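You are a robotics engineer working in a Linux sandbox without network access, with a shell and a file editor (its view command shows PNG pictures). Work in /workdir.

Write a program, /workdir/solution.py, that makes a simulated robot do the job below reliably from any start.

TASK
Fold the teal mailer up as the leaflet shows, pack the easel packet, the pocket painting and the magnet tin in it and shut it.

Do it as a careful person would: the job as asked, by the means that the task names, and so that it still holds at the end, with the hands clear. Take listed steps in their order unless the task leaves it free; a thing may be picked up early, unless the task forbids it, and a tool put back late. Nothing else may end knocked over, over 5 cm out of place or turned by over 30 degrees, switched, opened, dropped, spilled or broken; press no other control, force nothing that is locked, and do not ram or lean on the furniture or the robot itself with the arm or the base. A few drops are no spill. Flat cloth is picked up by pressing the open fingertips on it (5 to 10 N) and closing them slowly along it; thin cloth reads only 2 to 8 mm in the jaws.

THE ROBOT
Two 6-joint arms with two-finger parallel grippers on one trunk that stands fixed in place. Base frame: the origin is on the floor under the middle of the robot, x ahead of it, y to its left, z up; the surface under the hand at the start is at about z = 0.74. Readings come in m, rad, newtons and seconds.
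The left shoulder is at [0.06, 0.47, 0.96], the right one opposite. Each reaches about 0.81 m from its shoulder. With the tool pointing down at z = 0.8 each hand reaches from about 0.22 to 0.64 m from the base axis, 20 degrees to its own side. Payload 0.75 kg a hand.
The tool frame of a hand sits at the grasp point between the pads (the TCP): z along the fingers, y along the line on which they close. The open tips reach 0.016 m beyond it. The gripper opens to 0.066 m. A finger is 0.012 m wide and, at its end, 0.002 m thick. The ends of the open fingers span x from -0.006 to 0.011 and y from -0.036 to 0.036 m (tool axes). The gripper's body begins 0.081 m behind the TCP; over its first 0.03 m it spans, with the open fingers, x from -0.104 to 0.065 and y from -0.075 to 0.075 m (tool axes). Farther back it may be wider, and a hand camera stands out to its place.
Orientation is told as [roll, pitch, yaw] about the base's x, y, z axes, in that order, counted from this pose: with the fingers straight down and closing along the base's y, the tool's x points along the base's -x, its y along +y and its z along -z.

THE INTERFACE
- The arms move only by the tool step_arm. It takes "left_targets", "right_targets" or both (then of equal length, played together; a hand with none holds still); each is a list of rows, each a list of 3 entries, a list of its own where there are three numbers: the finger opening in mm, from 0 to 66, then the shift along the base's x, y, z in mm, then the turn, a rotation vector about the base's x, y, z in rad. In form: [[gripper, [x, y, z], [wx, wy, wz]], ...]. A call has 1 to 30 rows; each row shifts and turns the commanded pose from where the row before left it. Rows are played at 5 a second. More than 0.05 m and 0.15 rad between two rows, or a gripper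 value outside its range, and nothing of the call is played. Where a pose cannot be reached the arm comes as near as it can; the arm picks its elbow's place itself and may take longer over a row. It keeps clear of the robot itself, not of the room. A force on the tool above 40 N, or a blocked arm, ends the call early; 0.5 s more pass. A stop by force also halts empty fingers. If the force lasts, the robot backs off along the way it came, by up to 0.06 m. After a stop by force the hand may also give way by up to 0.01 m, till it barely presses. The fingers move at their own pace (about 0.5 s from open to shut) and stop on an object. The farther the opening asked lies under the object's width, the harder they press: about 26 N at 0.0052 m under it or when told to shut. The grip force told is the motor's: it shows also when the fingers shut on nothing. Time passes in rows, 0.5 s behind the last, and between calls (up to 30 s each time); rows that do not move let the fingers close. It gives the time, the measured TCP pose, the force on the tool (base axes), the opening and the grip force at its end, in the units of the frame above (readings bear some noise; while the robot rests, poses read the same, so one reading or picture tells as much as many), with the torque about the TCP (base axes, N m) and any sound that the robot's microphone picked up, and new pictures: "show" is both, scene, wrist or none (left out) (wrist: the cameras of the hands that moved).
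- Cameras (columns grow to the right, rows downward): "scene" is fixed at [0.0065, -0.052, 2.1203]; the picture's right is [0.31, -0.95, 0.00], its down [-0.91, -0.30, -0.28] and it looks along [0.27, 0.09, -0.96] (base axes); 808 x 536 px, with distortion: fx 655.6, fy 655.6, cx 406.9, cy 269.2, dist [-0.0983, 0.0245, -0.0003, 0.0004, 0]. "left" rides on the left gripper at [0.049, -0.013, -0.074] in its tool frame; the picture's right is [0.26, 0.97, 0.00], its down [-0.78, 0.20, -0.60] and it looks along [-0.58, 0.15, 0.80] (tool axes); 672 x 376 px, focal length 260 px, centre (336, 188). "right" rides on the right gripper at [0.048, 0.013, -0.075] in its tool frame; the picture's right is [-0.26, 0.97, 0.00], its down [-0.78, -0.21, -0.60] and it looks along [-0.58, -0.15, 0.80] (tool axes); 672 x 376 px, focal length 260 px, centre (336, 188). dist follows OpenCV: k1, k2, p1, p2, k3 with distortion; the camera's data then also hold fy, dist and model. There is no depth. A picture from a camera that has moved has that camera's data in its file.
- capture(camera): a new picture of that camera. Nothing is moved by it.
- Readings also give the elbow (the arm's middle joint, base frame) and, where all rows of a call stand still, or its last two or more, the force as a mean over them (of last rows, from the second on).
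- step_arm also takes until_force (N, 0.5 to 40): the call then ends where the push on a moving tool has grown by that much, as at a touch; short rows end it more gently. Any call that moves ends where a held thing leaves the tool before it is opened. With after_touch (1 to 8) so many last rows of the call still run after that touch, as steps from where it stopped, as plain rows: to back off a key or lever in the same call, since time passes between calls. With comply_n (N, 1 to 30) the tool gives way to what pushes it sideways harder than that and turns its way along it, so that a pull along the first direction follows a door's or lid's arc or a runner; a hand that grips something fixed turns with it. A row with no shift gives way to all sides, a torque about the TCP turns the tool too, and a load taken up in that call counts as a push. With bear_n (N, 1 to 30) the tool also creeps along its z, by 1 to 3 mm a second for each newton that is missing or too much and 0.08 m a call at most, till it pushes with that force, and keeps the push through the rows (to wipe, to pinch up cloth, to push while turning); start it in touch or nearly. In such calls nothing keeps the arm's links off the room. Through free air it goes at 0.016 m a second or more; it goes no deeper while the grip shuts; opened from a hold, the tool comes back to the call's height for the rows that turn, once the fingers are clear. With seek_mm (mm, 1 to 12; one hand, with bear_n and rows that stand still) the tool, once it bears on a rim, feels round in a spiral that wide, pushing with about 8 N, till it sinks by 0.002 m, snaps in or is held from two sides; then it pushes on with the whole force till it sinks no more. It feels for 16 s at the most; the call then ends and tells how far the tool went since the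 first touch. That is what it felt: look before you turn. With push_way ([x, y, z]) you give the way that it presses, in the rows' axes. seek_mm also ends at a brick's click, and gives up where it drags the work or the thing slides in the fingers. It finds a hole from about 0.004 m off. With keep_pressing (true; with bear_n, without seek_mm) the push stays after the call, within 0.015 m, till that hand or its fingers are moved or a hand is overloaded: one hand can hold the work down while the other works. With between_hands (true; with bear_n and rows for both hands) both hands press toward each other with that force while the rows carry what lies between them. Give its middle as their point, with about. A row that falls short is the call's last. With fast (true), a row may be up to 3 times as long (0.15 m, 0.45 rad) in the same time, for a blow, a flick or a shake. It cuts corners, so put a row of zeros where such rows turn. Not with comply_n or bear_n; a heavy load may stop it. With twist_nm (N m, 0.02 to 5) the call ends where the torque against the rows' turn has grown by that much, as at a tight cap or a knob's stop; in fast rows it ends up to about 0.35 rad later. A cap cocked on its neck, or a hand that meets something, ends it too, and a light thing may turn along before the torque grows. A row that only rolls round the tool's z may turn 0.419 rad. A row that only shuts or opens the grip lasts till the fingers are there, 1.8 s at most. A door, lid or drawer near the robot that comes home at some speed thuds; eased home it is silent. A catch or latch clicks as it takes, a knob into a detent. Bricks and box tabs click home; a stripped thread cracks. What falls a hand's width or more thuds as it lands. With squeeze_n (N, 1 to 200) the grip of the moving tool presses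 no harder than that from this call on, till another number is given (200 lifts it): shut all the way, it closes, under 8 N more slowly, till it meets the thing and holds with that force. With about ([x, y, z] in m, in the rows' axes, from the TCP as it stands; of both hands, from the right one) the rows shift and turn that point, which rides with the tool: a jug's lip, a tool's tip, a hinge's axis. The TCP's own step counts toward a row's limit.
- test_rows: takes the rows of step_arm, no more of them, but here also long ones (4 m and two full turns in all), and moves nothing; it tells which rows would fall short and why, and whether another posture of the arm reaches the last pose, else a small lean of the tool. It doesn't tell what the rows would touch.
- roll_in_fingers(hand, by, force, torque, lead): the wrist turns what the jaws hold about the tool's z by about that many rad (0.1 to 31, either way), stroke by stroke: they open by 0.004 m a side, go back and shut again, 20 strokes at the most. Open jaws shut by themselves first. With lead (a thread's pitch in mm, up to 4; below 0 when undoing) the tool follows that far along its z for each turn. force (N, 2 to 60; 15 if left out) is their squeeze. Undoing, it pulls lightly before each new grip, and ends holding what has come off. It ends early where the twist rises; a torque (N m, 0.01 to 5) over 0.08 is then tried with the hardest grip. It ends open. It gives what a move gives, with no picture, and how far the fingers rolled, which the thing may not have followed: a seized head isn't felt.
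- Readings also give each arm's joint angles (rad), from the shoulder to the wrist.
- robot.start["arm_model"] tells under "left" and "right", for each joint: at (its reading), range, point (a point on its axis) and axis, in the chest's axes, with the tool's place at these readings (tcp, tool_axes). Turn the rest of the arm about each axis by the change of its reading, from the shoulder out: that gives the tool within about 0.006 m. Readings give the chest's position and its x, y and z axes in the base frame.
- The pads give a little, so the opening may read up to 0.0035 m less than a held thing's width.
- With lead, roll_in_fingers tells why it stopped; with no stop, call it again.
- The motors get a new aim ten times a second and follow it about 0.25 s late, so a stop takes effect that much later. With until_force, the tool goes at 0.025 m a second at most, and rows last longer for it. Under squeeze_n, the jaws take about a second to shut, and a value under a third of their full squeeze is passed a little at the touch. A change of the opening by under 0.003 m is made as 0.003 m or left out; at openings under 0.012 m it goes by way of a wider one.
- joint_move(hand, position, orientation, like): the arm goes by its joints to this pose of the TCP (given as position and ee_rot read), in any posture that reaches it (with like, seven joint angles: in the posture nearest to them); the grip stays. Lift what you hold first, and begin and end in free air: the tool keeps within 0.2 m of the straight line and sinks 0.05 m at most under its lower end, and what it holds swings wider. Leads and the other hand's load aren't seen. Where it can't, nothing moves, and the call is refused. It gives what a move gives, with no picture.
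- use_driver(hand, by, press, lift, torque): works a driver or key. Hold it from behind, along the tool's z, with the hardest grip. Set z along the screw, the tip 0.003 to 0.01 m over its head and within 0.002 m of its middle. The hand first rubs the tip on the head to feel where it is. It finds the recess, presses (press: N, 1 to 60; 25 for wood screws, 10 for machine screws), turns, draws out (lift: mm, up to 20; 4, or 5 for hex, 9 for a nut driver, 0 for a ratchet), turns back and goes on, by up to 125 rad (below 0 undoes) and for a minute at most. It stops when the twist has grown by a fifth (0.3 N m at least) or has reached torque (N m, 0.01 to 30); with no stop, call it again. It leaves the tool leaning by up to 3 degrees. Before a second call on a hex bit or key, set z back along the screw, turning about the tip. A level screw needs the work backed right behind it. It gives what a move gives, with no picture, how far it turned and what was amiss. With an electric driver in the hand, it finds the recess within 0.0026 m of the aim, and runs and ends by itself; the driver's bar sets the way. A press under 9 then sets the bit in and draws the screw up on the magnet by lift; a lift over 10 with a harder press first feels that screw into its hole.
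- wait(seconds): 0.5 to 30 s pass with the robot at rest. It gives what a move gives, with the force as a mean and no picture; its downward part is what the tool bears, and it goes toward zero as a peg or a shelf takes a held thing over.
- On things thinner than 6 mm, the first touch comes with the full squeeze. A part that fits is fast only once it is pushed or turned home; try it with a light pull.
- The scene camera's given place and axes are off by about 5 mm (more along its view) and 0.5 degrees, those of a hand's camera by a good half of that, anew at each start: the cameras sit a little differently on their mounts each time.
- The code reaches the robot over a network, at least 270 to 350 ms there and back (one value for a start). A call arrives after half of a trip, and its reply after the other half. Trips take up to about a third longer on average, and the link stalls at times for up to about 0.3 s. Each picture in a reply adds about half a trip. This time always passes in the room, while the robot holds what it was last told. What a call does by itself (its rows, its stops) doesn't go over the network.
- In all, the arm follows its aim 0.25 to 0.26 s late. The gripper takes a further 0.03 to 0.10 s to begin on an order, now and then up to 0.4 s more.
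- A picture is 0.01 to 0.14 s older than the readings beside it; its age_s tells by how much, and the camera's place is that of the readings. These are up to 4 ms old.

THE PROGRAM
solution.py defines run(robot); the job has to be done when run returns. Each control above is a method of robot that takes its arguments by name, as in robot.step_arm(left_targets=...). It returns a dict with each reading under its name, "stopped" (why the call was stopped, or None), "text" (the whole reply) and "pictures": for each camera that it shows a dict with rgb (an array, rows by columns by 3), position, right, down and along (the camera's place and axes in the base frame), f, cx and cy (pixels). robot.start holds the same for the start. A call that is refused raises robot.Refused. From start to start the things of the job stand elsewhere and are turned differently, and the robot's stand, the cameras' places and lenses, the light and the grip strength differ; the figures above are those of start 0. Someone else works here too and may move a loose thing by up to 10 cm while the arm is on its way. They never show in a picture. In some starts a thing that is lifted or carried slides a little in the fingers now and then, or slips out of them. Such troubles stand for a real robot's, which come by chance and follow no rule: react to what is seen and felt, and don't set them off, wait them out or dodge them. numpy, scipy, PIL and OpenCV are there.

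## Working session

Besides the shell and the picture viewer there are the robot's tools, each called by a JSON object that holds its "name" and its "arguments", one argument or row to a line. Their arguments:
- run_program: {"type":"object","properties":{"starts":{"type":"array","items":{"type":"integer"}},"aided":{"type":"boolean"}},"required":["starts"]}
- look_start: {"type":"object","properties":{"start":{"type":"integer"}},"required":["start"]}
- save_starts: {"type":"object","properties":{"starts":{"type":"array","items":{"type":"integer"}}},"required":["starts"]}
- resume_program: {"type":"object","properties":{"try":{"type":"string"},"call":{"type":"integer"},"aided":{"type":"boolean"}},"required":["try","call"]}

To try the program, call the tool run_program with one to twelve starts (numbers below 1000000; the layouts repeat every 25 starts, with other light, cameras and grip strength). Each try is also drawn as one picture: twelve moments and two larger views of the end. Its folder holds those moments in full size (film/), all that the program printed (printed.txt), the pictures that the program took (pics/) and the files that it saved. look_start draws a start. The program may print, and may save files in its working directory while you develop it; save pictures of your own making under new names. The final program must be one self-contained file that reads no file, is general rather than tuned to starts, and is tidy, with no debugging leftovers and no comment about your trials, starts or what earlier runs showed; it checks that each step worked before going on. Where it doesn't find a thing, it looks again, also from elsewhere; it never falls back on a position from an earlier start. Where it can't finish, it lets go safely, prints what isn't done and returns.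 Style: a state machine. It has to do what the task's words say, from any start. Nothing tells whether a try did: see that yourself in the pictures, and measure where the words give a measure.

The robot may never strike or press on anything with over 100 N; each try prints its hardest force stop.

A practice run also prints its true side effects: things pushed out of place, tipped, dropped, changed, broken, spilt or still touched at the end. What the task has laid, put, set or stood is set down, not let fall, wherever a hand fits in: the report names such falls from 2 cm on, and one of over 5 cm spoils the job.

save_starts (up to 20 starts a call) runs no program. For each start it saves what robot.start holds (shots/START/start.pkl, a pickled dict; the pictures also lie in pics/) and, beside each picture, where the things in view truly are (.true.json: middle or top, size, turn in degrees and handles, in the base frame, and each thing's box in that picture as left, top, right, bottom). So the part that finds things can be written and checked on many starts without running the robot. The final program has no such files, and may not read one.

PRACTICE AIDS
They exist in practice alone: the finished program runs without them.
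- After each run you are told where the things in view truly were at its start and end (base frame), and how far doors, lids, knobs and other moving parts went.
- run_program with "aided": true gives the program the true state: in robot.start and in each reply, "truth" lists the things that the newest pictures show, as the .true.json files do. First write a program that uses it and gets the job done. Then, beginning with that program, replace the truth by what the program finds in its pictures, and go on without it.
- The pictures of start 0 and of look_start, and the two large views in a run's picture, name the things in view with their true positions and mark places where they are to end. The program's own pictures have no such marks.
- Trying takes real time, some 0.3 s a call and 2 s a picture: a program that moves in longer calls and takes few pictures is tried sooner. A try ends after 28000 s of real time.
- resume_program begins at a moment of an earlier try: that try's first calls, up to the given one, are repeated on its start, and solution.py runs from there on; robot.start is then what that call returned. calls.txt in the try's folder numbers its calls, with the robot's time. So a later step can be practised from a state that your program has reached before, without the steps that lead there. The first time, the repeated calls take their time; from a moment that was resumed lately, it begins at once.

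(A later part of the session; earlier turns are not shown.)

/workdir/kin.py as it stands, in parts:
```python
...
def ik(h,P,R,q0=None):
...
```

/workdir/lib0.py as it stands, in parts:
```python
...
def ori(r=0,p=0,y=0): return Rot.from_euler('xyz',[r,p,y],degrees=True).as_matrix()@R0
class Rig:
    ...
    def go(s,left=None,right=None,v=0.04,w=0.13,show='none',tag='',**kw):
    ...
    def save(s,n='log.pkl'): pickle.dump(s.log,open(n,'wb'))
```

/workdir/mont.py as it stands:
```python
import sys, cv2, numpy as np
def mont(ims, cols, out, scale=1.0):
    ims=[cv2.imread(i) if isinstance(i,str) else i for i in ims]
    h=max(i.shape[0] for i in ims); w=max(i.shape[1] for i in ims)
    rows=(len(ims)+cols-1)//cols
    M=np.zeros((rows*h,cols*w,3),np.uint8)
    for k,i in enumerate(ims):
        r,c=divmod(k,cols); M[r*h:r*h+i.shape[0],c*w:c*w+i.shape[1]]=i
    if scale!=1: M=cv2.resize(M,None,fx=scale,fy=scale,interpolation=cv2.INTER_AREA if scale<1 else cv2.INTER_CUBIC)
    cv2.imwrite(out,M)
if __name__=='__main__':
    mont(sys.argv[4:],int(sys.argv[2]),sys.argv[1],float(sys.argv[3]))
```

View /workdir/runs/003_start1/film.png

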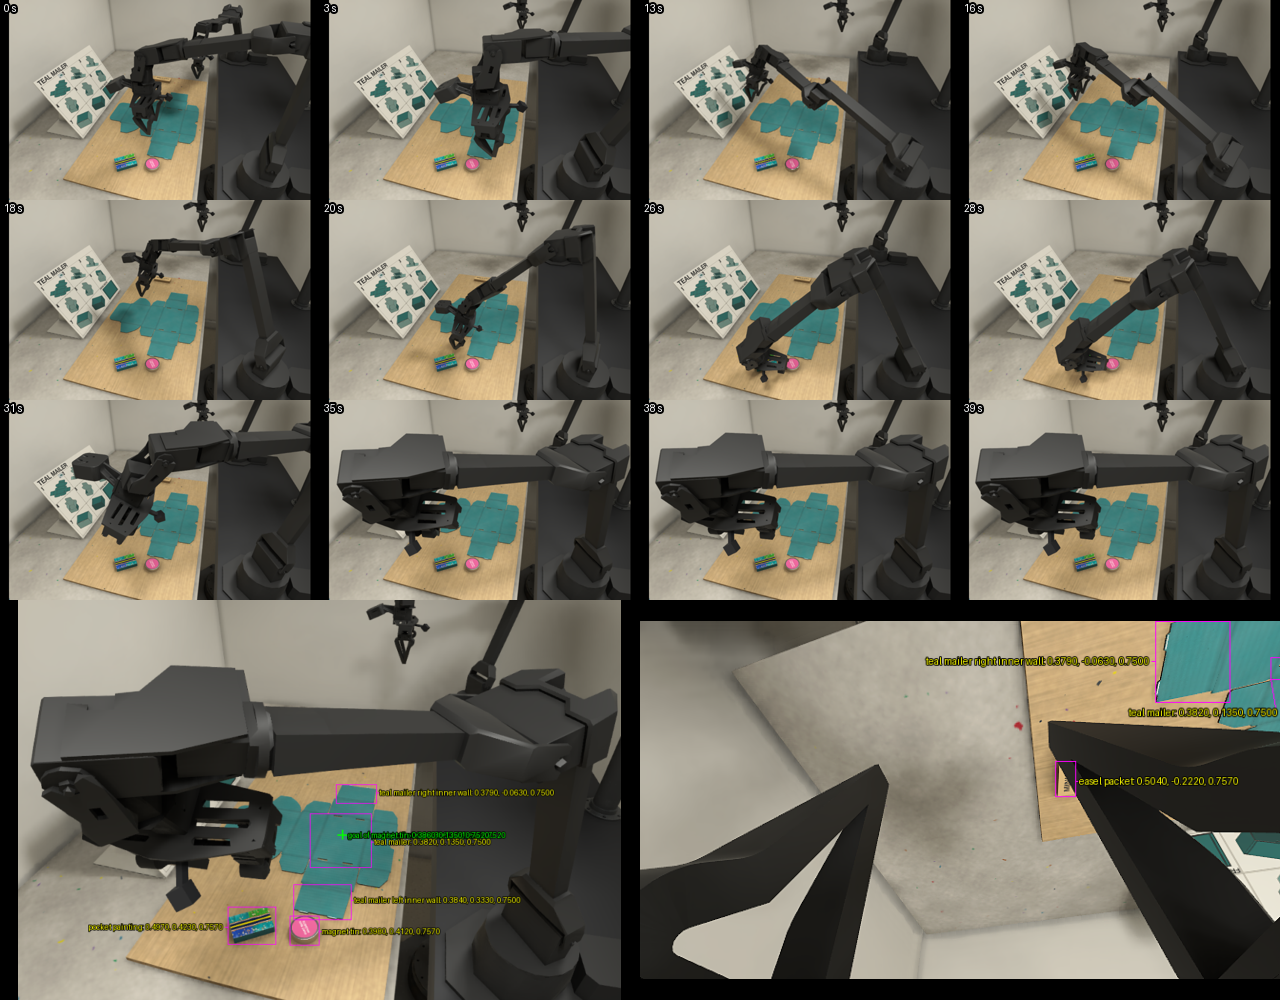

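```bash
cd /workdir; python3 - <<'E'
import pickle
L=pickle.load(open('runs/003_start1/log.pkl','rb'))
for i in (2,3,5,6,7): print(i+1, L[i][2]['text'][:1500]); print([k for k in L[i][2]]);print()
E
R=runs/003_start1/pics; python3 - <<'E'
import cv2,sys
sys.path.insert(0,'/workdir')
from mont import mont
R='/workdir/runs/003_start1/pics/'
mont([cv2.rotate(cv2.imread(R+f'{i:03d}_left.png'),cv2.ROTATE_180) for i in (2,3,4,7,9,10,11,12,13)],3,'/workdir/v/a.png')
E
```

```text
3 time: 8.5
left_position: [0.6545, 0.1961, 0.9666]
left_ee_rot: [0.017, -0.468, 0.0]
left_force: [-16.6, 8.8, -5.4]
left_moment: [-0.05, -0.05, 0.05]
left_finger_gap: 0.0661
left_gripper_force: 0.0
left_joint angles: [0.503, 1.005, 0.0, 0.316, -0.237, 1.417, 0.494]
left_elbow: [0.3102, 0.3329, 1.0711]
left hand out of reach, approached as far as the arm can: row 3 (row 3: the arm is stretched; short by 0.037 m and 0.035 rad)
right_position: [0.2997, -0.3494, 1.0581]
right_ee_rot: [0.021, 0.002, -0.005]
right_force: [1.1, 1.4, 0.5]
right_moment: [-0.02, -0.04, -0.04]
right_finger_gap: 0.0661
right_gripper_force: 0.0
right_joint angles: [0.452, -0.305, 0.0, 1.897, 0.019, 1.543, 0.456]
right_elbow: [0.0298, -0.4839, 1.2641]
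left joints allow a turn about the tool's z of: [3.491, -2.443]
chest position: [-0.0001, -0.0, 0.9601]
chest axes: [[1.0, 0.0, 0.0], [0.0, 1.0, 0.0], [0.0, 0.0, 1.0]]
['stopped', 'text', 'time', 'left_position', 'left_ee_rot', 'left_force', 'left_moment', 'left_finger_gap', 'left_gripper_force', 'left_joint angles', 'left_elbow', 'left hand out of reach, approached as far as the arm can', 'right_position', 'right_ee_rot', 'right_force', 'right_moment', 'right_finger_gap', 'right_gripper_force', 'right_joint angles', 'right_elbow', "left joints allow a turn about the tool's z of", 'chest position', 'chest axes', 'truth', 'pictures']

4 time: 10.8
left_position: [0.6318, 0.2018, 0.8934]
left_ee_rot: [0.114, -0.29, -0.033]
left_force: [7.0, -3.9, -0.1]
left_moment: [-0.04, 0.02, -0.07]
left_finger_gap: 0.0661
left_gripper_force: 0.0
left_joint angles: [0.513, 1.07, 0.0, 0.394, -0.234, 1.473, 0.494]
left_elbow: [0.3141, 0.327, 1.0521]
left hand out of reach, approached as far as the arm can: row 1 (row 1: the arm is stretched; short by 0.023 m and 0.0 rad)
right_position: [0.2996, -0.3494, 1.0581]
right_ee_rot: [0.021, 0.002, -0.005]
right_force: [1.0, 0.6, 0.0]
right_moment: [-0.01, -0.01, -0.07]
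right_finger_gap: 0.0661
right_gripper_force: 0.0
right_joint angles: [0.452, -0.305, 0.0, 1.897, 0.019, 1.543, 0.456]
right_elbow: [0.0299, -0.4851, 1.2639]
left joints allow a turn about the tool's z of: [3.491, -2.443]
chest position: [-0.0001, -0.0, 0.9601]
chest axes: [[1.0, 0.0, 0.0], [0.0, 1.0, 0.0], [0.0, 0.0, 1.0]]
stops so far: 1, the hardest at 40 N
stopped in row 2 (left hand): the force on the tool passed its limit at 40 N (the readings are from after the stop); the commanded pose is now the measured one
['stopped', 'text', 'time', 'left_position', 'left_ee_rot', 'left_force', 'left_moment', 'left_finger_gap', 'left_gripper_force', 'left_joint angles', 'left_elbow', 'left hand out of reach, approached as far as the arm can', 'right_position', 'right_ee_rot', 'right_force', 'right_moment', 'right_finger_gap', 'right_gripper_force', 'right_joint angles', 'right_elbow', "left joints allow a turn about the tool's z of", 'chest position', 'chest axes', 'stops so far', 'stopped in row 2 (left hand)', 'truth', 'pictures']

6 time: 14.2
left_position: [0.6629, 0.216, 0.9016]
left_ee_rot: [-0.01, -0.524, 0.007]
left_force: [10.1, -6.2, 0.4]
left_moment: [0.04, 0.04, -0.03]
left_finger_gap: 0.0661
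left_gripper_force: 0.1
left_joint angles: [0.466, 0.855, 0.0, 0.84, -0.265, 0.986, 0.564]
left_elbow: [0.2971, 0.351, 1.112]
right_position: [0.2996, -0.3495, 1.0581]
right_ee_rot: [0.021, 0.002, -0.005]
right_force: [1.0, 0.7, -0.5]
right_moment: [-0.01, 0.02, -0.04]
right_finger_gap: 0.0661
right_gripper_force: 0.2
right_joint angles: [0.452, -0.305, 0.0, 1.897, 0.019, 1.543, 0.456]
right_elbow: [0.0299, -0.4851, 1.2639]
left joints allow a turn about the tool's z of: [3.491, -2.443]
chest position: [-0.0001, -0.0, 0.9601]
chest axes: [[1.0, 0.0, 0.0], [0.0, 1.0, 0.0], [0.0, 0.0, 1.0]]
stops so far: 2, the hardest at 40 N
['stopped', 'text', 'time', 'left_position', 'left_ee_rot', 'left_force', 'left_moment', 'left_finger_gap', 'left_gripper_force', 'left_joint angles', 'left_elbow', 'right_position', 'right_ee_rot', 'right_force', 'right_moment', 'right_finger_gap', 'right_gripper_force', 'right_joint angles', 'right_elbow', "left joints allow a turn about the tool's z of", 'chest position', 'chest axes', 'stops so far', 'truth', 'pictures']

7 time: 15.8
left_position: [0.613, 0.1867, 0.9256]
left_ee_rot: [-0.012, -0.209, 0.019]
left_force: [-3.3, 1.1, 0.3]
left_moment: [0.04, 0.0, 0.02]
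left_finger_gap: 0.0661
left_gripper_force: 0.0
left_joint angles: [0.503, 1.072, 0.0, 0.264, -0.093, 1.618, 0.506]
left_elbow: [0.316, 0.3289, 1.051]
left hand out of reach, approached as far as the arm can: row 3 (row 3: the arm is stretched; short by 0.006 m and 0.035 rad)
right_position: [0.2996, -0.3495, 1.0581]
right_ee_rot: [0.021, 0.002, -0.005]
right_force: [0.1, 1.2, 0.3]
right_moment: [-0.03, -0.02, -0.06]
right_finger_gap: 0.0661
right_gripper_force: 0.0
right_joint angles: [0.452, -0.305, 0.0, 1.897, 0.019, 1.543, 0.456]
right_elbow: [0.0299, -0.4851, 1.2639]
left joints allow a turn about the tool's z of: [3.491, -2.443]
chest position: [-0.0001, -0.0, 0.9601]
chest axes: [[1.0, 0.0, 0.0], [0.0, 1.0, 0.0], [0.0, 0.0, 1.0]]
stops so far: 2, the hardest at 40 N
['stopped', 'text', 'time', 'left_position', 'left_ee_rot', 'left_force', 'left_moment', 'left_finger_gap', 'left_gripper_force', 'left_joint angles', 'left_elbow', 'left hand out of reach, approached as far as the arm can', 'right_position', 'right_ee_rot', 'right_force', 'right_moment', 'right_finger_gap', 'right_gripper_force', 'right_joint angles', 'right_elbow', "left joints allow a turn about the tool's z of", 'chest position', 'chest axes', 'stops so far', 'truth', 'pictures']

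8 time: 18.1
left_position: [0.4637, 0.1871, 0.888]
left_ee_rot: [0.001, -0.189, 0.016]
left_force: [6.2, -3.0, -1.1]
left_moment: [-0.03, 0.03, -0.01]
left_finger_gap: 0.0661
left_gripper_force: 0.1
left_joint angles: [0.66, 0.463, 0.0, 1.511, -0.138, 1.026, 0.738]
left_elbow: [0.2081, 0.355, 1.202]
right_position: [0.2996, -0.3495, 1.0581]
right_ee_rot: [0.021, 0.002, -0.005]
right_force: [0.0, 1.4, 0.0]
right_moment: [-0.01, 0.02, -0.02]
right_finger_gap: 0.0661
right_gripper_force: 0.0
right_joint angles: [0.452, -0.305, 0.0, 1.897, 0.019, 1.543, 0.456]
right_elbow: [0.0299, -0.4851, 1.2639]
left joints allow a turn about the tool's z of: [3.665, -2.269]
chest position: [-0.0001, -0.0, 0.9601]
chest axes: [[1.0, 0.0, 0.0], [0.0, 1.0, 0.0], [0.0, 0.0, 1.0]]
stops so far: 2, the hardest at 40 N
['stopped', 'text', 'time', 'left_position', 'left_ee_rot', 'left_force', 'left_moment', 'left_finger_gap', 'left_gripper_force', 'left_joint angles', 'left_elbow', 'right_position', 'right_ee_rot', 'right_force', 'right_moment', 'right_finger_gap', 'right_gripper_force', 'right_joint angles', 'right_elbow', "left joints allow a turn about the tool's z of", 'chest position', 'chest axes', 'stops so far', 'truth', 'pictures']
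```

View /workdir/v/a.png

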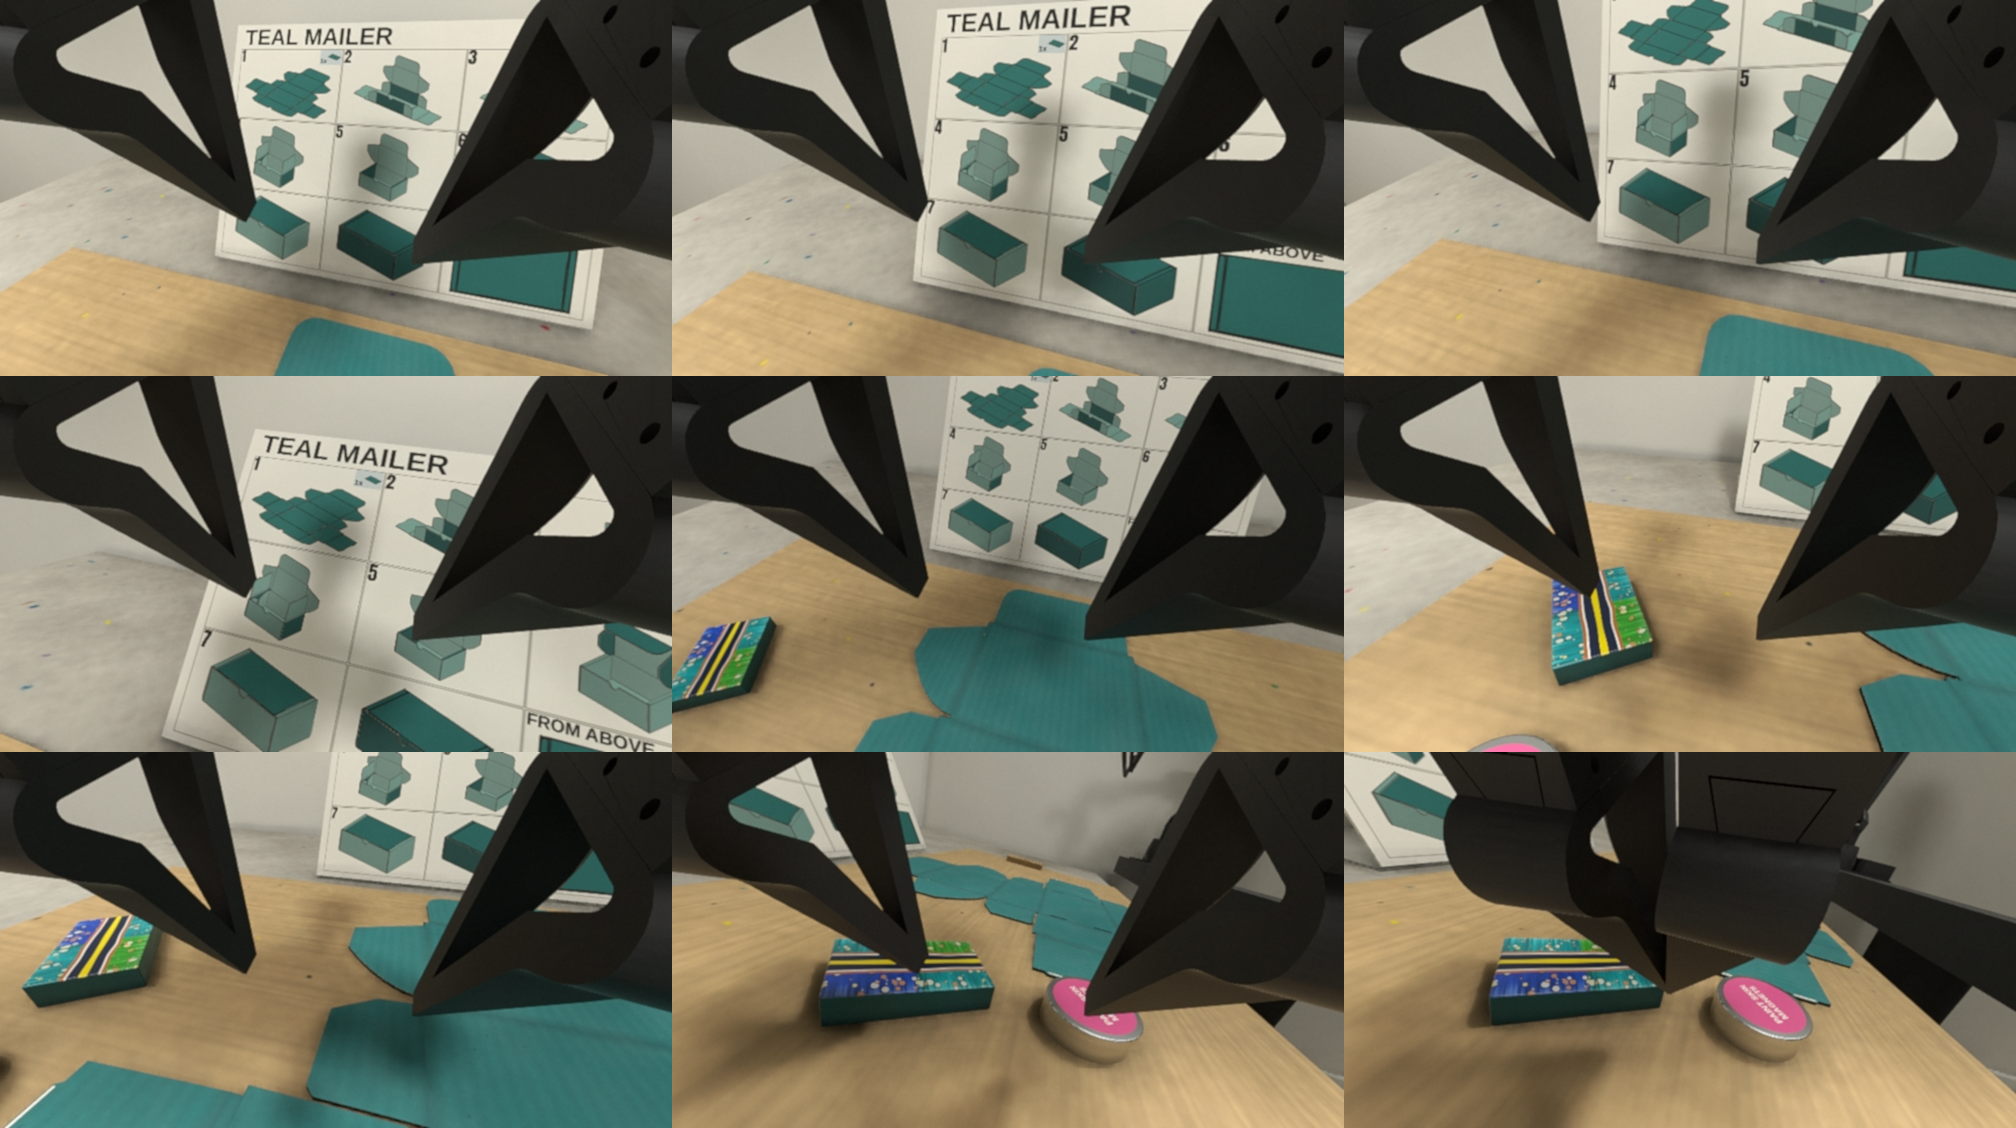

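```bash
cd /workdir; python3 -c "
import importlib
for m in ['numpy','scipy','cv2','PIL','matplotlib','numba','skimage']:
    try: print(m, importlib.import_module(m).__version__)
    except Exception as e: print(m,'no')
"; which gcc g++ cc
cat > t.py <<'E'
from kin import *
from lib0 import ori
c=np.array([0.333,-0.018,0.75])
for h,p,R in [('left',c+[0.12,0.1,0.2],ori(0,-20,-10)),('left',c+[0.24,0.1,0.16],ori(0,-30,0)),('right',c+[0.25,-0.1,0.16],ori(0,-30,0)),('right',c+[0.25,-0.1,0.22],ori(0,-40,0)),('right',c+[0.25,0.0,0.22],ori(0,-40,0)),
  ('left',c+[-0.06,0.1,0.2],ori(0,10,0)),('left',c+[0.1,0.1,0.12],ori(0,10,0)),('left',c+[0.0,0.2,0.10],ori(0,15,-90)),('left',c+[0.0,0.1,0.08],ori(0,15,-90)),('left',c+[0.18,0.1,0.1],ori(0,0,-90)),
  ('right',c+[0.0,-0.2,0.10],ori(0,15,90)),('right',c+[0.0,-0.1,0.08],ori(0,15,90)),('right',c+[0.18,-0.1,0.1],ori(0,0,90)),('right',c+[-0.09,-0.1,0.08],ori(0,15,90)),
  ('right',[0.33,-0.02,0.9],ori(0,0,0)),('left',[0.33,0.1,0.95],ori(0,-60,-90)),('right',[0.33,-0.02,0.9],ori(0,0,90))]:
    q,e=ik(h,np.array(p),R); print(h,q.round(2),round(e,4))
E
python3 t.py
cat lib0.py - > solution.py <<'E'
def run(robot):
    g=Rig(robot)
    c=np.array([0.333,-0.018,0.75])
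    g.go(left=([0.3,0.40,1.05],ori(),66),right=([0.3,-0.40,1.05],ori(),66),show='scene')
    g.go(right=(c+[0.25,-0.1,0.16],ori(0,-30,0),66),show='wrist')
    g.go(right=(c+[0.25,-0.1,0.22],ori(0,-40,0),66),show='wrist')
    g.go(right=(c+[0.25,-0.0,0.22],ori(0,-45,0),66),show='wrist')
    g.go(right=(c+[0.15,-0.1,0.16],ori(0,-10,0),66),show='none')
    print('truth' in g.last and len(g.last['truth']))
    g.go(right=(c+[0.18,-0.1,0.1],ori(0,0,90),66),show='wrist')
    g.go(right=(c+[0.0,-0.1,0.08],ori(0,15,90),66),show='wrist')
    g.go(right=(c+[-0.07,-0.1,0.1],ori(0,15,90),66),show='wrist')
    g.go(right=(c+[0.0,-0.24,0.06],ori(0,15,90),66),show='wrist')
    g.go(right=(c+[0.0,-0.25,0.04],ori(0,-30,90),66),show='wrist')
    g.go(right=(c+[0.0,-0.2,0.25],ori(0,15,90),66),show='wrist')
    g.go(right=(c+[0.0,-0.1,0.3],ori(0,15,90),66),show='wrist')
    g.go(right=([0.33,-0.02,0.9],ori(0,0,0),66),left=([0.33,0.13,0.95],ori(0,-60,-90),66),show='both')
    g.go(right=([0.33,-0.02,0.9],ori(0,0,90),66),left=(None,None,None),show='both')
    g.go(right=([0.33,-0.02,0.9],ori(0,0,90),0),left=(None,None,None),show='none')
    g.go(right=([0.33,-0.02,0.9],ori(0,0,90),0),left=(None,None,None),show='both')
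    g.go(right=([0.33,-0.02,0.9],ori(0,0,0),0),left=(None,None,None),show='both')
    g.save()
E
```

```text
numpy 2.3.5
scipy 1.16.1
cv2 4.12.0
PIL 12.3.0
matplotlib no
numba no
skimage no
left [ 0.86  0.53  0.    1.22 -0.24  1.13  0.75] 0.0
left [ 0.75  0.87  0.    0.78 -0.39  1.12  0.86] 0.0
right [ 0.69  0.78  0.    0.94 -0.38  1.03  0.83] 0.0
right [ 0.73  0.66  0.    1.03 -0.55  0.96  0.93] 0.0
right [ 0.85  1.11  0.    0.2  -0.52  1.32  0.84] 0.0115
left [1.   0.39 0.   1.42 0.15 1.44 0.97] 0.0
left [0.76 0.86 0.   0.86 0.12 1.55 0.75] 0.0
left [ 0.89  0.45  0.    1.69 -0.17  1.21 -0.6 ] 0.0
left [ 1.02  0.73  0.    1.26 -0.14  1.38 -0.51] 0.0
left [ 0.71  1.13  0.    0.39 -0.    1.62 -0.86] 0.0
right [ 0.84  0.37  0.    1.82 -0.19  1.15 -0.64] 0.0
right [ 0.98  0.63  0.    1.45 -0.15  1.29 -0.54] 0.0
right [ 0.66  0.93  0.    0.77 -0.    1.43 -0.91] 0.0
right [ 1.15  0.5   0.    1.67 -0.11  1.21 -0.37] 0.0
right [1.03 0.66 0.   1.11 0.   1.37 1.03] 0.0
left [ 0.63  0.16  0.    2.12  1.51  0.78 -2.08] 0.0
right [ 1.03  0.66  0.    1.11 -0.    1.37 -0.54] 0.0
which: no gcc in (/usr/local/sbin:/usr/local/bin:/usr/sbin:/usr/bin:/sbin:/bin)
which: no g++ in (/usr/local/sbin:/usr/local/bin:/usr/sbin:/usr/bin:/sbin:/bin)
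which: no cc in (/usr/local/sbin:/usr/local/bin:/usr/sbin:/usr/bin:/sbin:/bin)
```

{"name": "run_program", "arguments": {
  "starts": [22],
  "aided": true
}}

```text
start 22: the program ran to its end; ended at 41 s after 17 calls; force stops 0; side effects: none; picture: runs/004_start22/film.png
truly, at the start (base frame, m): teal mailer middle [0.333, -0.018, 0.75], turned -90.0 degrees; easel packet middle [0.39, -0.38, 0.757], turned 93.0 degrees; teal mailer inside top [0.337, -0.018, 0.752], turned -90.0 degrees; pocket painting middle [0.419, 0.272, 0.757], turned -141.0 degrees; magnet tin middle [0.556, 0.252, 0.757], turned -159.0 degrees; teal mailer right wall top middle [0.334, -0.179, 0.75], turned to -0.0 degrees (shut 90.0, open 0.0); teal mailer right outer wall middle [0.334, -0.141, 0.75], turned to 0.0 degrees (shut 90.0, open 0.0); teal mailer right inner wall middle [0.335, -0.216, 0.75], turned to -0.0 degrees (shut 90.0, open 0.0); teal mailer right back ear middle [0.421, -0.126, 0.75], turned to 0.0 degrees (shut 90.0, open 0.0); teal mailer right front ear middle [0.247, -0.128, 0.75], turned to -0.0 degrees (shut 90.0, open 0.0); teal mailer right lid wing middle [0.509, -0.119, 0.75], turned to 0.0 degrees (shut 90.0, open 0.0); teal mailer back wall middle [0.422, -0.017, 0.75], turned to -0.0 degrees (shut 90.0, open 0.0); packing board middle [0.413, -0.017, 0.744], turned -90.0 degrees; teal mailer left inner wall middle [0.331, 0.18, 0.75], turned to -0.0 degrees (shut 90.0, open 0.0); teal mailer left wall top middle [0.332, 0.143, 0.75], turned to -0.0 degrees (shut 90.0, open 0.0); teal mailer left outer wall middle [0.332, 0.105, 0.75], turned to 0.0 degrees (shut 90.0, open 0.0)
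truly, at the end (base frame, m): teal mailer middle [0.333, -0.018, 0.75], turned -90.0 degrees; easel packet middle [0.39, -0.38, 0.757], turned 93.0 degrees; teal mailer inside top [0.337, -0.018, 0.752], turned -90.0 degrees; pocket painting middle [0.419, 0.272, 0.757], turned -141.0 degrees; magnet tin middle [0.556, 0.252, 0.757], turned -159.0 degrees; teal mailer front wall middle [0.245, -0.019, 0.75], turned to 0.0 degrees (shut 90.0, open 0.0); teal mailer back wall middle [0.422, -0.017, 0.75], turned to -0.0 degrees (shut 90.0, open 0.0); packing board middle [0.413, -0.017, 0.744], turned -90.0 degrees; teal mailer right outer wall middle [0.334, -0.141, 0.75], turned to 0.0 degrees (shut 90.0, open 0.0); teal mailer right front ear middle [0.247, -0.128, 0.75], turned to -0.0 degrees (shut 90.0, open 0.0); teal mailer right back ear middle [0.421, -0.126, 0.75], turned to 0.0 degrees (shut 90.0, open 0.0); teal mailer left outer wall middle [0.332, 0.105, 0.75], turned to 0.0 degrees (shut 90.0, open 0.0); teal mailer left front ear middle [0.245, 0.09, 0.75], turned to -0.0 degrees (shut 90.0, open 0.0); teal mailer left back ear middle [0.419, 0.091, 0.75], turned to 0.0 degrees (shut 90.0, open 0.0); teal mailer right wall top middle [0.334, -0.179, 0.75], turned to -0.0 degrees (shut 90.0, open 0.0); teal mailer left wall top middle [0.332, 0.143, 0.75], turned to -0.0 degrees (shut 90.0, open 0.0)
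truly, parts that move: teal mailer right wall top turns from 90 (shut) to 0 (open) degrees: -0 at the start, -0 to -0 on the way, -0 at the end; teal mailer right outer wall turns from 90 (shut) to 0 (open) degrees: 0 at the start, 0 to 0 on the way, 0 at the end; teal mailer right inner wall turns from 90 (shut) to 0 (open) degrees: -0 at the start, -0 to -0 on the way, -0 at the end; teal mailer right back ear turns from 90 (shut) to 0 (open) degrees: 0 at the start, 0 to 0 on the way, 0 at the end; teal mailer right front ear turns from 90 (shut) to 0 (open) degrees: -0 at the start, -0 to -0 on the way, -0 at the end; teal mailer right lid wing turns from 90 (shut) to 0 (open) degrees: 0 at the start, 0 to 0 on the way, 0 at the end; teal mailer back wall turns from 90 (shut) to 0 (open) degrees: -0 at the start, -0 to -0 on the way, -0 at the end; teal mailer left inner wall turns from 90 (shut) to 0 (open) degrees: -0 at the start, -0 to -0 on the way, -0 at the end
2.9 5.6] [ 0.5 -0.5 -0.1] F [3.4, 1.3, 1.7] gap 0.066 stop None
 right t 5.3 cmd [ 0.583 -0.118  0.91 ] err [-5.4 -4.5 -4.7] [-0.2  0.6  0.3] F [-5.5, -5.9, -1.1] gap 0.066 stop None
 right t 6.7 cmd [ 0.583 -0.118  0.97 ] err [  0.7  -1.7 -17.2] [-0.5  1.2  0.4] F [7.5, 5.6, -0.5] gap 0.066 stop None
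 right t 8.6 cmd [ 0.583 -0.018  0.97 ] err [-0.6 -4.8 -6.8] [-0.3  0.4  0.3] F [-1.8, -1.5, 0.4] gap 0.066 stop None
 right t 10.7 cmd [ 0.483 -0.118  0.91 ] err [ -2.4  -5.1 -11.5] [-0.6  0.6  0. ] F [5.9, 6.1, -0.7] gap 0.066 stop None
16
 right t 14.1 cmd [ 0.513 -0.118  0.85 ] err [-6.8 -4.  -2. ] [-0.1  2.1  0. ] F [-8.0, -5.6, 0.8] gap 0.066 stop None
 right t 16.1 cmd [ 0.333 -0.118  0.83 ] err [-1.1 -9.  -6. ] [-0.2  2.4 -0.1] F [2.7, 4.3, -2.7] gap 0.066 stop None
 right t 17.5 cmd [ 0.263 -0.118  0.85 ] err [ 0.3 -8.4 -3.6] [-0.6  1.9  0.2] F [2.9, 4.9, -1.8] gap 0.066 stop None
 right t 19.5 cmd [ 0.333 -0.258  0.81 ] err [-4.  -5.3  0.5] [-0.   2.3 -0.5] F [2.9, 4.1, -2.3] gap 0.066 stop None
 right t 21.9 cmd [ 0.333 -0.268  0.79 ] err [-0.6 -3.   6.2] [0.2 0.7 1. ] F [0.4, 0.3, 2.3] gap 0.066 stop None
 right t 24.2 cmd [ 0.333 -0.218  1.   ] err [-1.6 -7.7  2.2] [ 0.7  1.7 -0.2] F [-2.8, -4.6, -1.6] gap 0.066 stop None
 right t 25.8 cmd [ 0.333 -0.118  1.05 ] err [-0.3 -6.1  1.4] [-0.1  1.5 -0. ] F [-4.1, -6.2, -2.7] gap 0.066 stop None
 left t 29.8 cmd [0.33 0.13 0.95] err [-1.3  3.9 -0.4] [ 0.3  1.4 -0.2] F [-3.7, 1.4, 0.9] gap 0.066 stop None
 right t 29.8 cmd [ 0.33 -0.02  0.9 ] err [ 0.3 -6.5  2.3] [ 0.4 -0.2  0.3] F [0.7, 0.8, 1.2] gap 0.066 stop None
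 left t 33.8 cmd [0.33 0.13 0.95] err [-0.9  2.9  0.2] [ 0.1  1.4 -0.2] F [-2.1, 1.4, 0.8] gap 0.066 stop None
 right t 33.8 cmd [ 0.33 -0.02  0.9 ] err [-3.5 -7.5 -0.7] [-0.6  1.7 -0.1] F [-4.1, -5.2, -0.8] gap 0.066 stop None
 left t 35.7 cmd [0.33 0.13 0.95] err [-0.8  2.7  0.4] [ 0.1  1.4 -0.2] F [-2.4, 1.3, 2.1] gap 0.066 stop None
 right t 35.7 cmd [ 0.33 -0.02  0.9 ] err [-2.8 -6.5 -0.8] [-0.3  1.6  0. ] F [-3.3, -3.2, -1.6] gap 0.0 stop None
 left t 36.7 cmd [0.33 0.13 0.95] err [-0.7  2.6  0.5] [-0.   1.3 -0.2] F [-3.0, 1.7, 1.1] gap 0.066 stop None
 right t 36.7 cmd [ 0.33 -0.02  0.9 ] err [-2.7 -6.5 -0.8] [-0.3  1.6  0. ] F [-2.6, -3.4, 0.0] gap 0.0 stop None
 left t 40.6 cmd [0.33 0.13 0.95] err [-0.7  2.4  0.6] [-0.   1.3 -0.2] F [-1.4, 0.6, 1.4] gap 0.066 stop None
 right t 40.6 cmd [ 0.33 -0.02  0.9 ] err [ 0.6 -8.4 -7.7] [-0.6  0.1  0.1] F [3.0, 4.2, -1.0] gap 0.0 stop None
```

```bash
cd /workdir; python3 - <<'E'
import cv2,sys,pickle
from mont import mont
L=pickle.load(open('runs/004_start22/log.pkl','rb'))
def im(i,c): return cv2.rotate(L[i][2]['pictures'][c]['rgb'][...,::-1].copy(),cv2.ROTATE_180)
mont([im(i,'right') for i in (5,6,7,8,9,11)],2,'v/a.png',1.3)
mont([im(i,'left') for i in (12,13,15,16)],2,'v/b.png',1.3)
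mont([im(i,'right')[:,100:572] for i in (1,3)],2,'v/c.png',2)
print([t['name'] for t in L[4][2]['truth']])
print([t for l in L for t in l[2]['truth'] if 'lid' in t['name'] or 'flap' in t['name'] or 'tuck' in t['name'] or 'leaf' in t['name']][:5])
print(set(t['name'] for l in L for t in l[2]['truth']))
E
```

```text
['teal mailer', 'easel packet', 'pocket painting', 'magnet tin', 'teal mailer right lid wing', 'teal mailer right back ear', 'teal mailer lid', 'teal mailer back wall', 'packing board', 'teal mailer right outer wall', 'teal mailer tuck flap', 'teal mailer right wall top', 'teal mailer right inner wall', 'teal mailer left lid wing', 'teal mailer left back ear', 'teal mailer front wall']
[{'name': 'teal mailer right lid wing', 'centre': [0.509, -0.119, 0.75], 'handles': [[0.519, -0.146, 0.75]], 'moves': 'turns', 'axis': [-1.0, -0.01, 0.0], 'pivot': [0.508, -0.094, 0.75], 'now': 0.0, 'shut_open': [90.0, 0.0]}, {'name': 'teal mailer tuck flap', 'centre': [0.592, -0.016, 0.75], 'handles': [[0.615, -0.016, 0.75]], 'moves': 'turns', 'axis': [0.01, -1.0, 0.0], 'pivot': [0.561, -0.016, 0.75], 'now': -0.0, 'shut_open': [90.0, 0.0]}, {'name': 'teal mailer lid', 'centre': [0.509, -0.017, 0.75], 'moves': 'turns', 'axis': [0.01, -1.0, 0.0], 'pivot': [0.456, -0.017, 0.75], 'now': -0.0, 'shut_open': [90.0, 0.0]}, {'name': 'mailer leaflet', 'centre': [0.761, 0.004, 0.873], 'size': [0.42, 0.193, 0.265], 'yaw': -92.0, 'tilt': 0, 'foot_top_z': [0.74, 1.005]}, {'name': 'teal mailer left lid wing', 'centre': [0.507, 0.086, 0.75], 'handles': [[0.517, 0.112, 0.75]], 'moves': 'turns', 'axis': [1.0, 0.01, 0.0], 'pivot': [0.506, 0.06, 0.75], 'now': 0.0, 'shut_open': [90.0, 0.0]}]
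{'teal mailer left back ear', 'teal mailer inside', 'teal mailer right wall top', 'teal mailer right lid wing', 'teal mailer left outer wall', 'teal mailer front wall', 'teal mailer right inner wall', 'teal mailer lid', 'teal mailer right back ear', 'teal mailer left inner wall', 'packing board', 'easel packet', 'teal mailer left lid wing', 'teal mailer', 'teal mailer left front ear', 'teal mailer left wall top', 'mailer leaflet', 'teal mailer right outer wall', 'teal mailer right front ear', 'magnet tin', 'teal mailer tuck flap', 'pocket painting', 'teal mailer back wall'}
```

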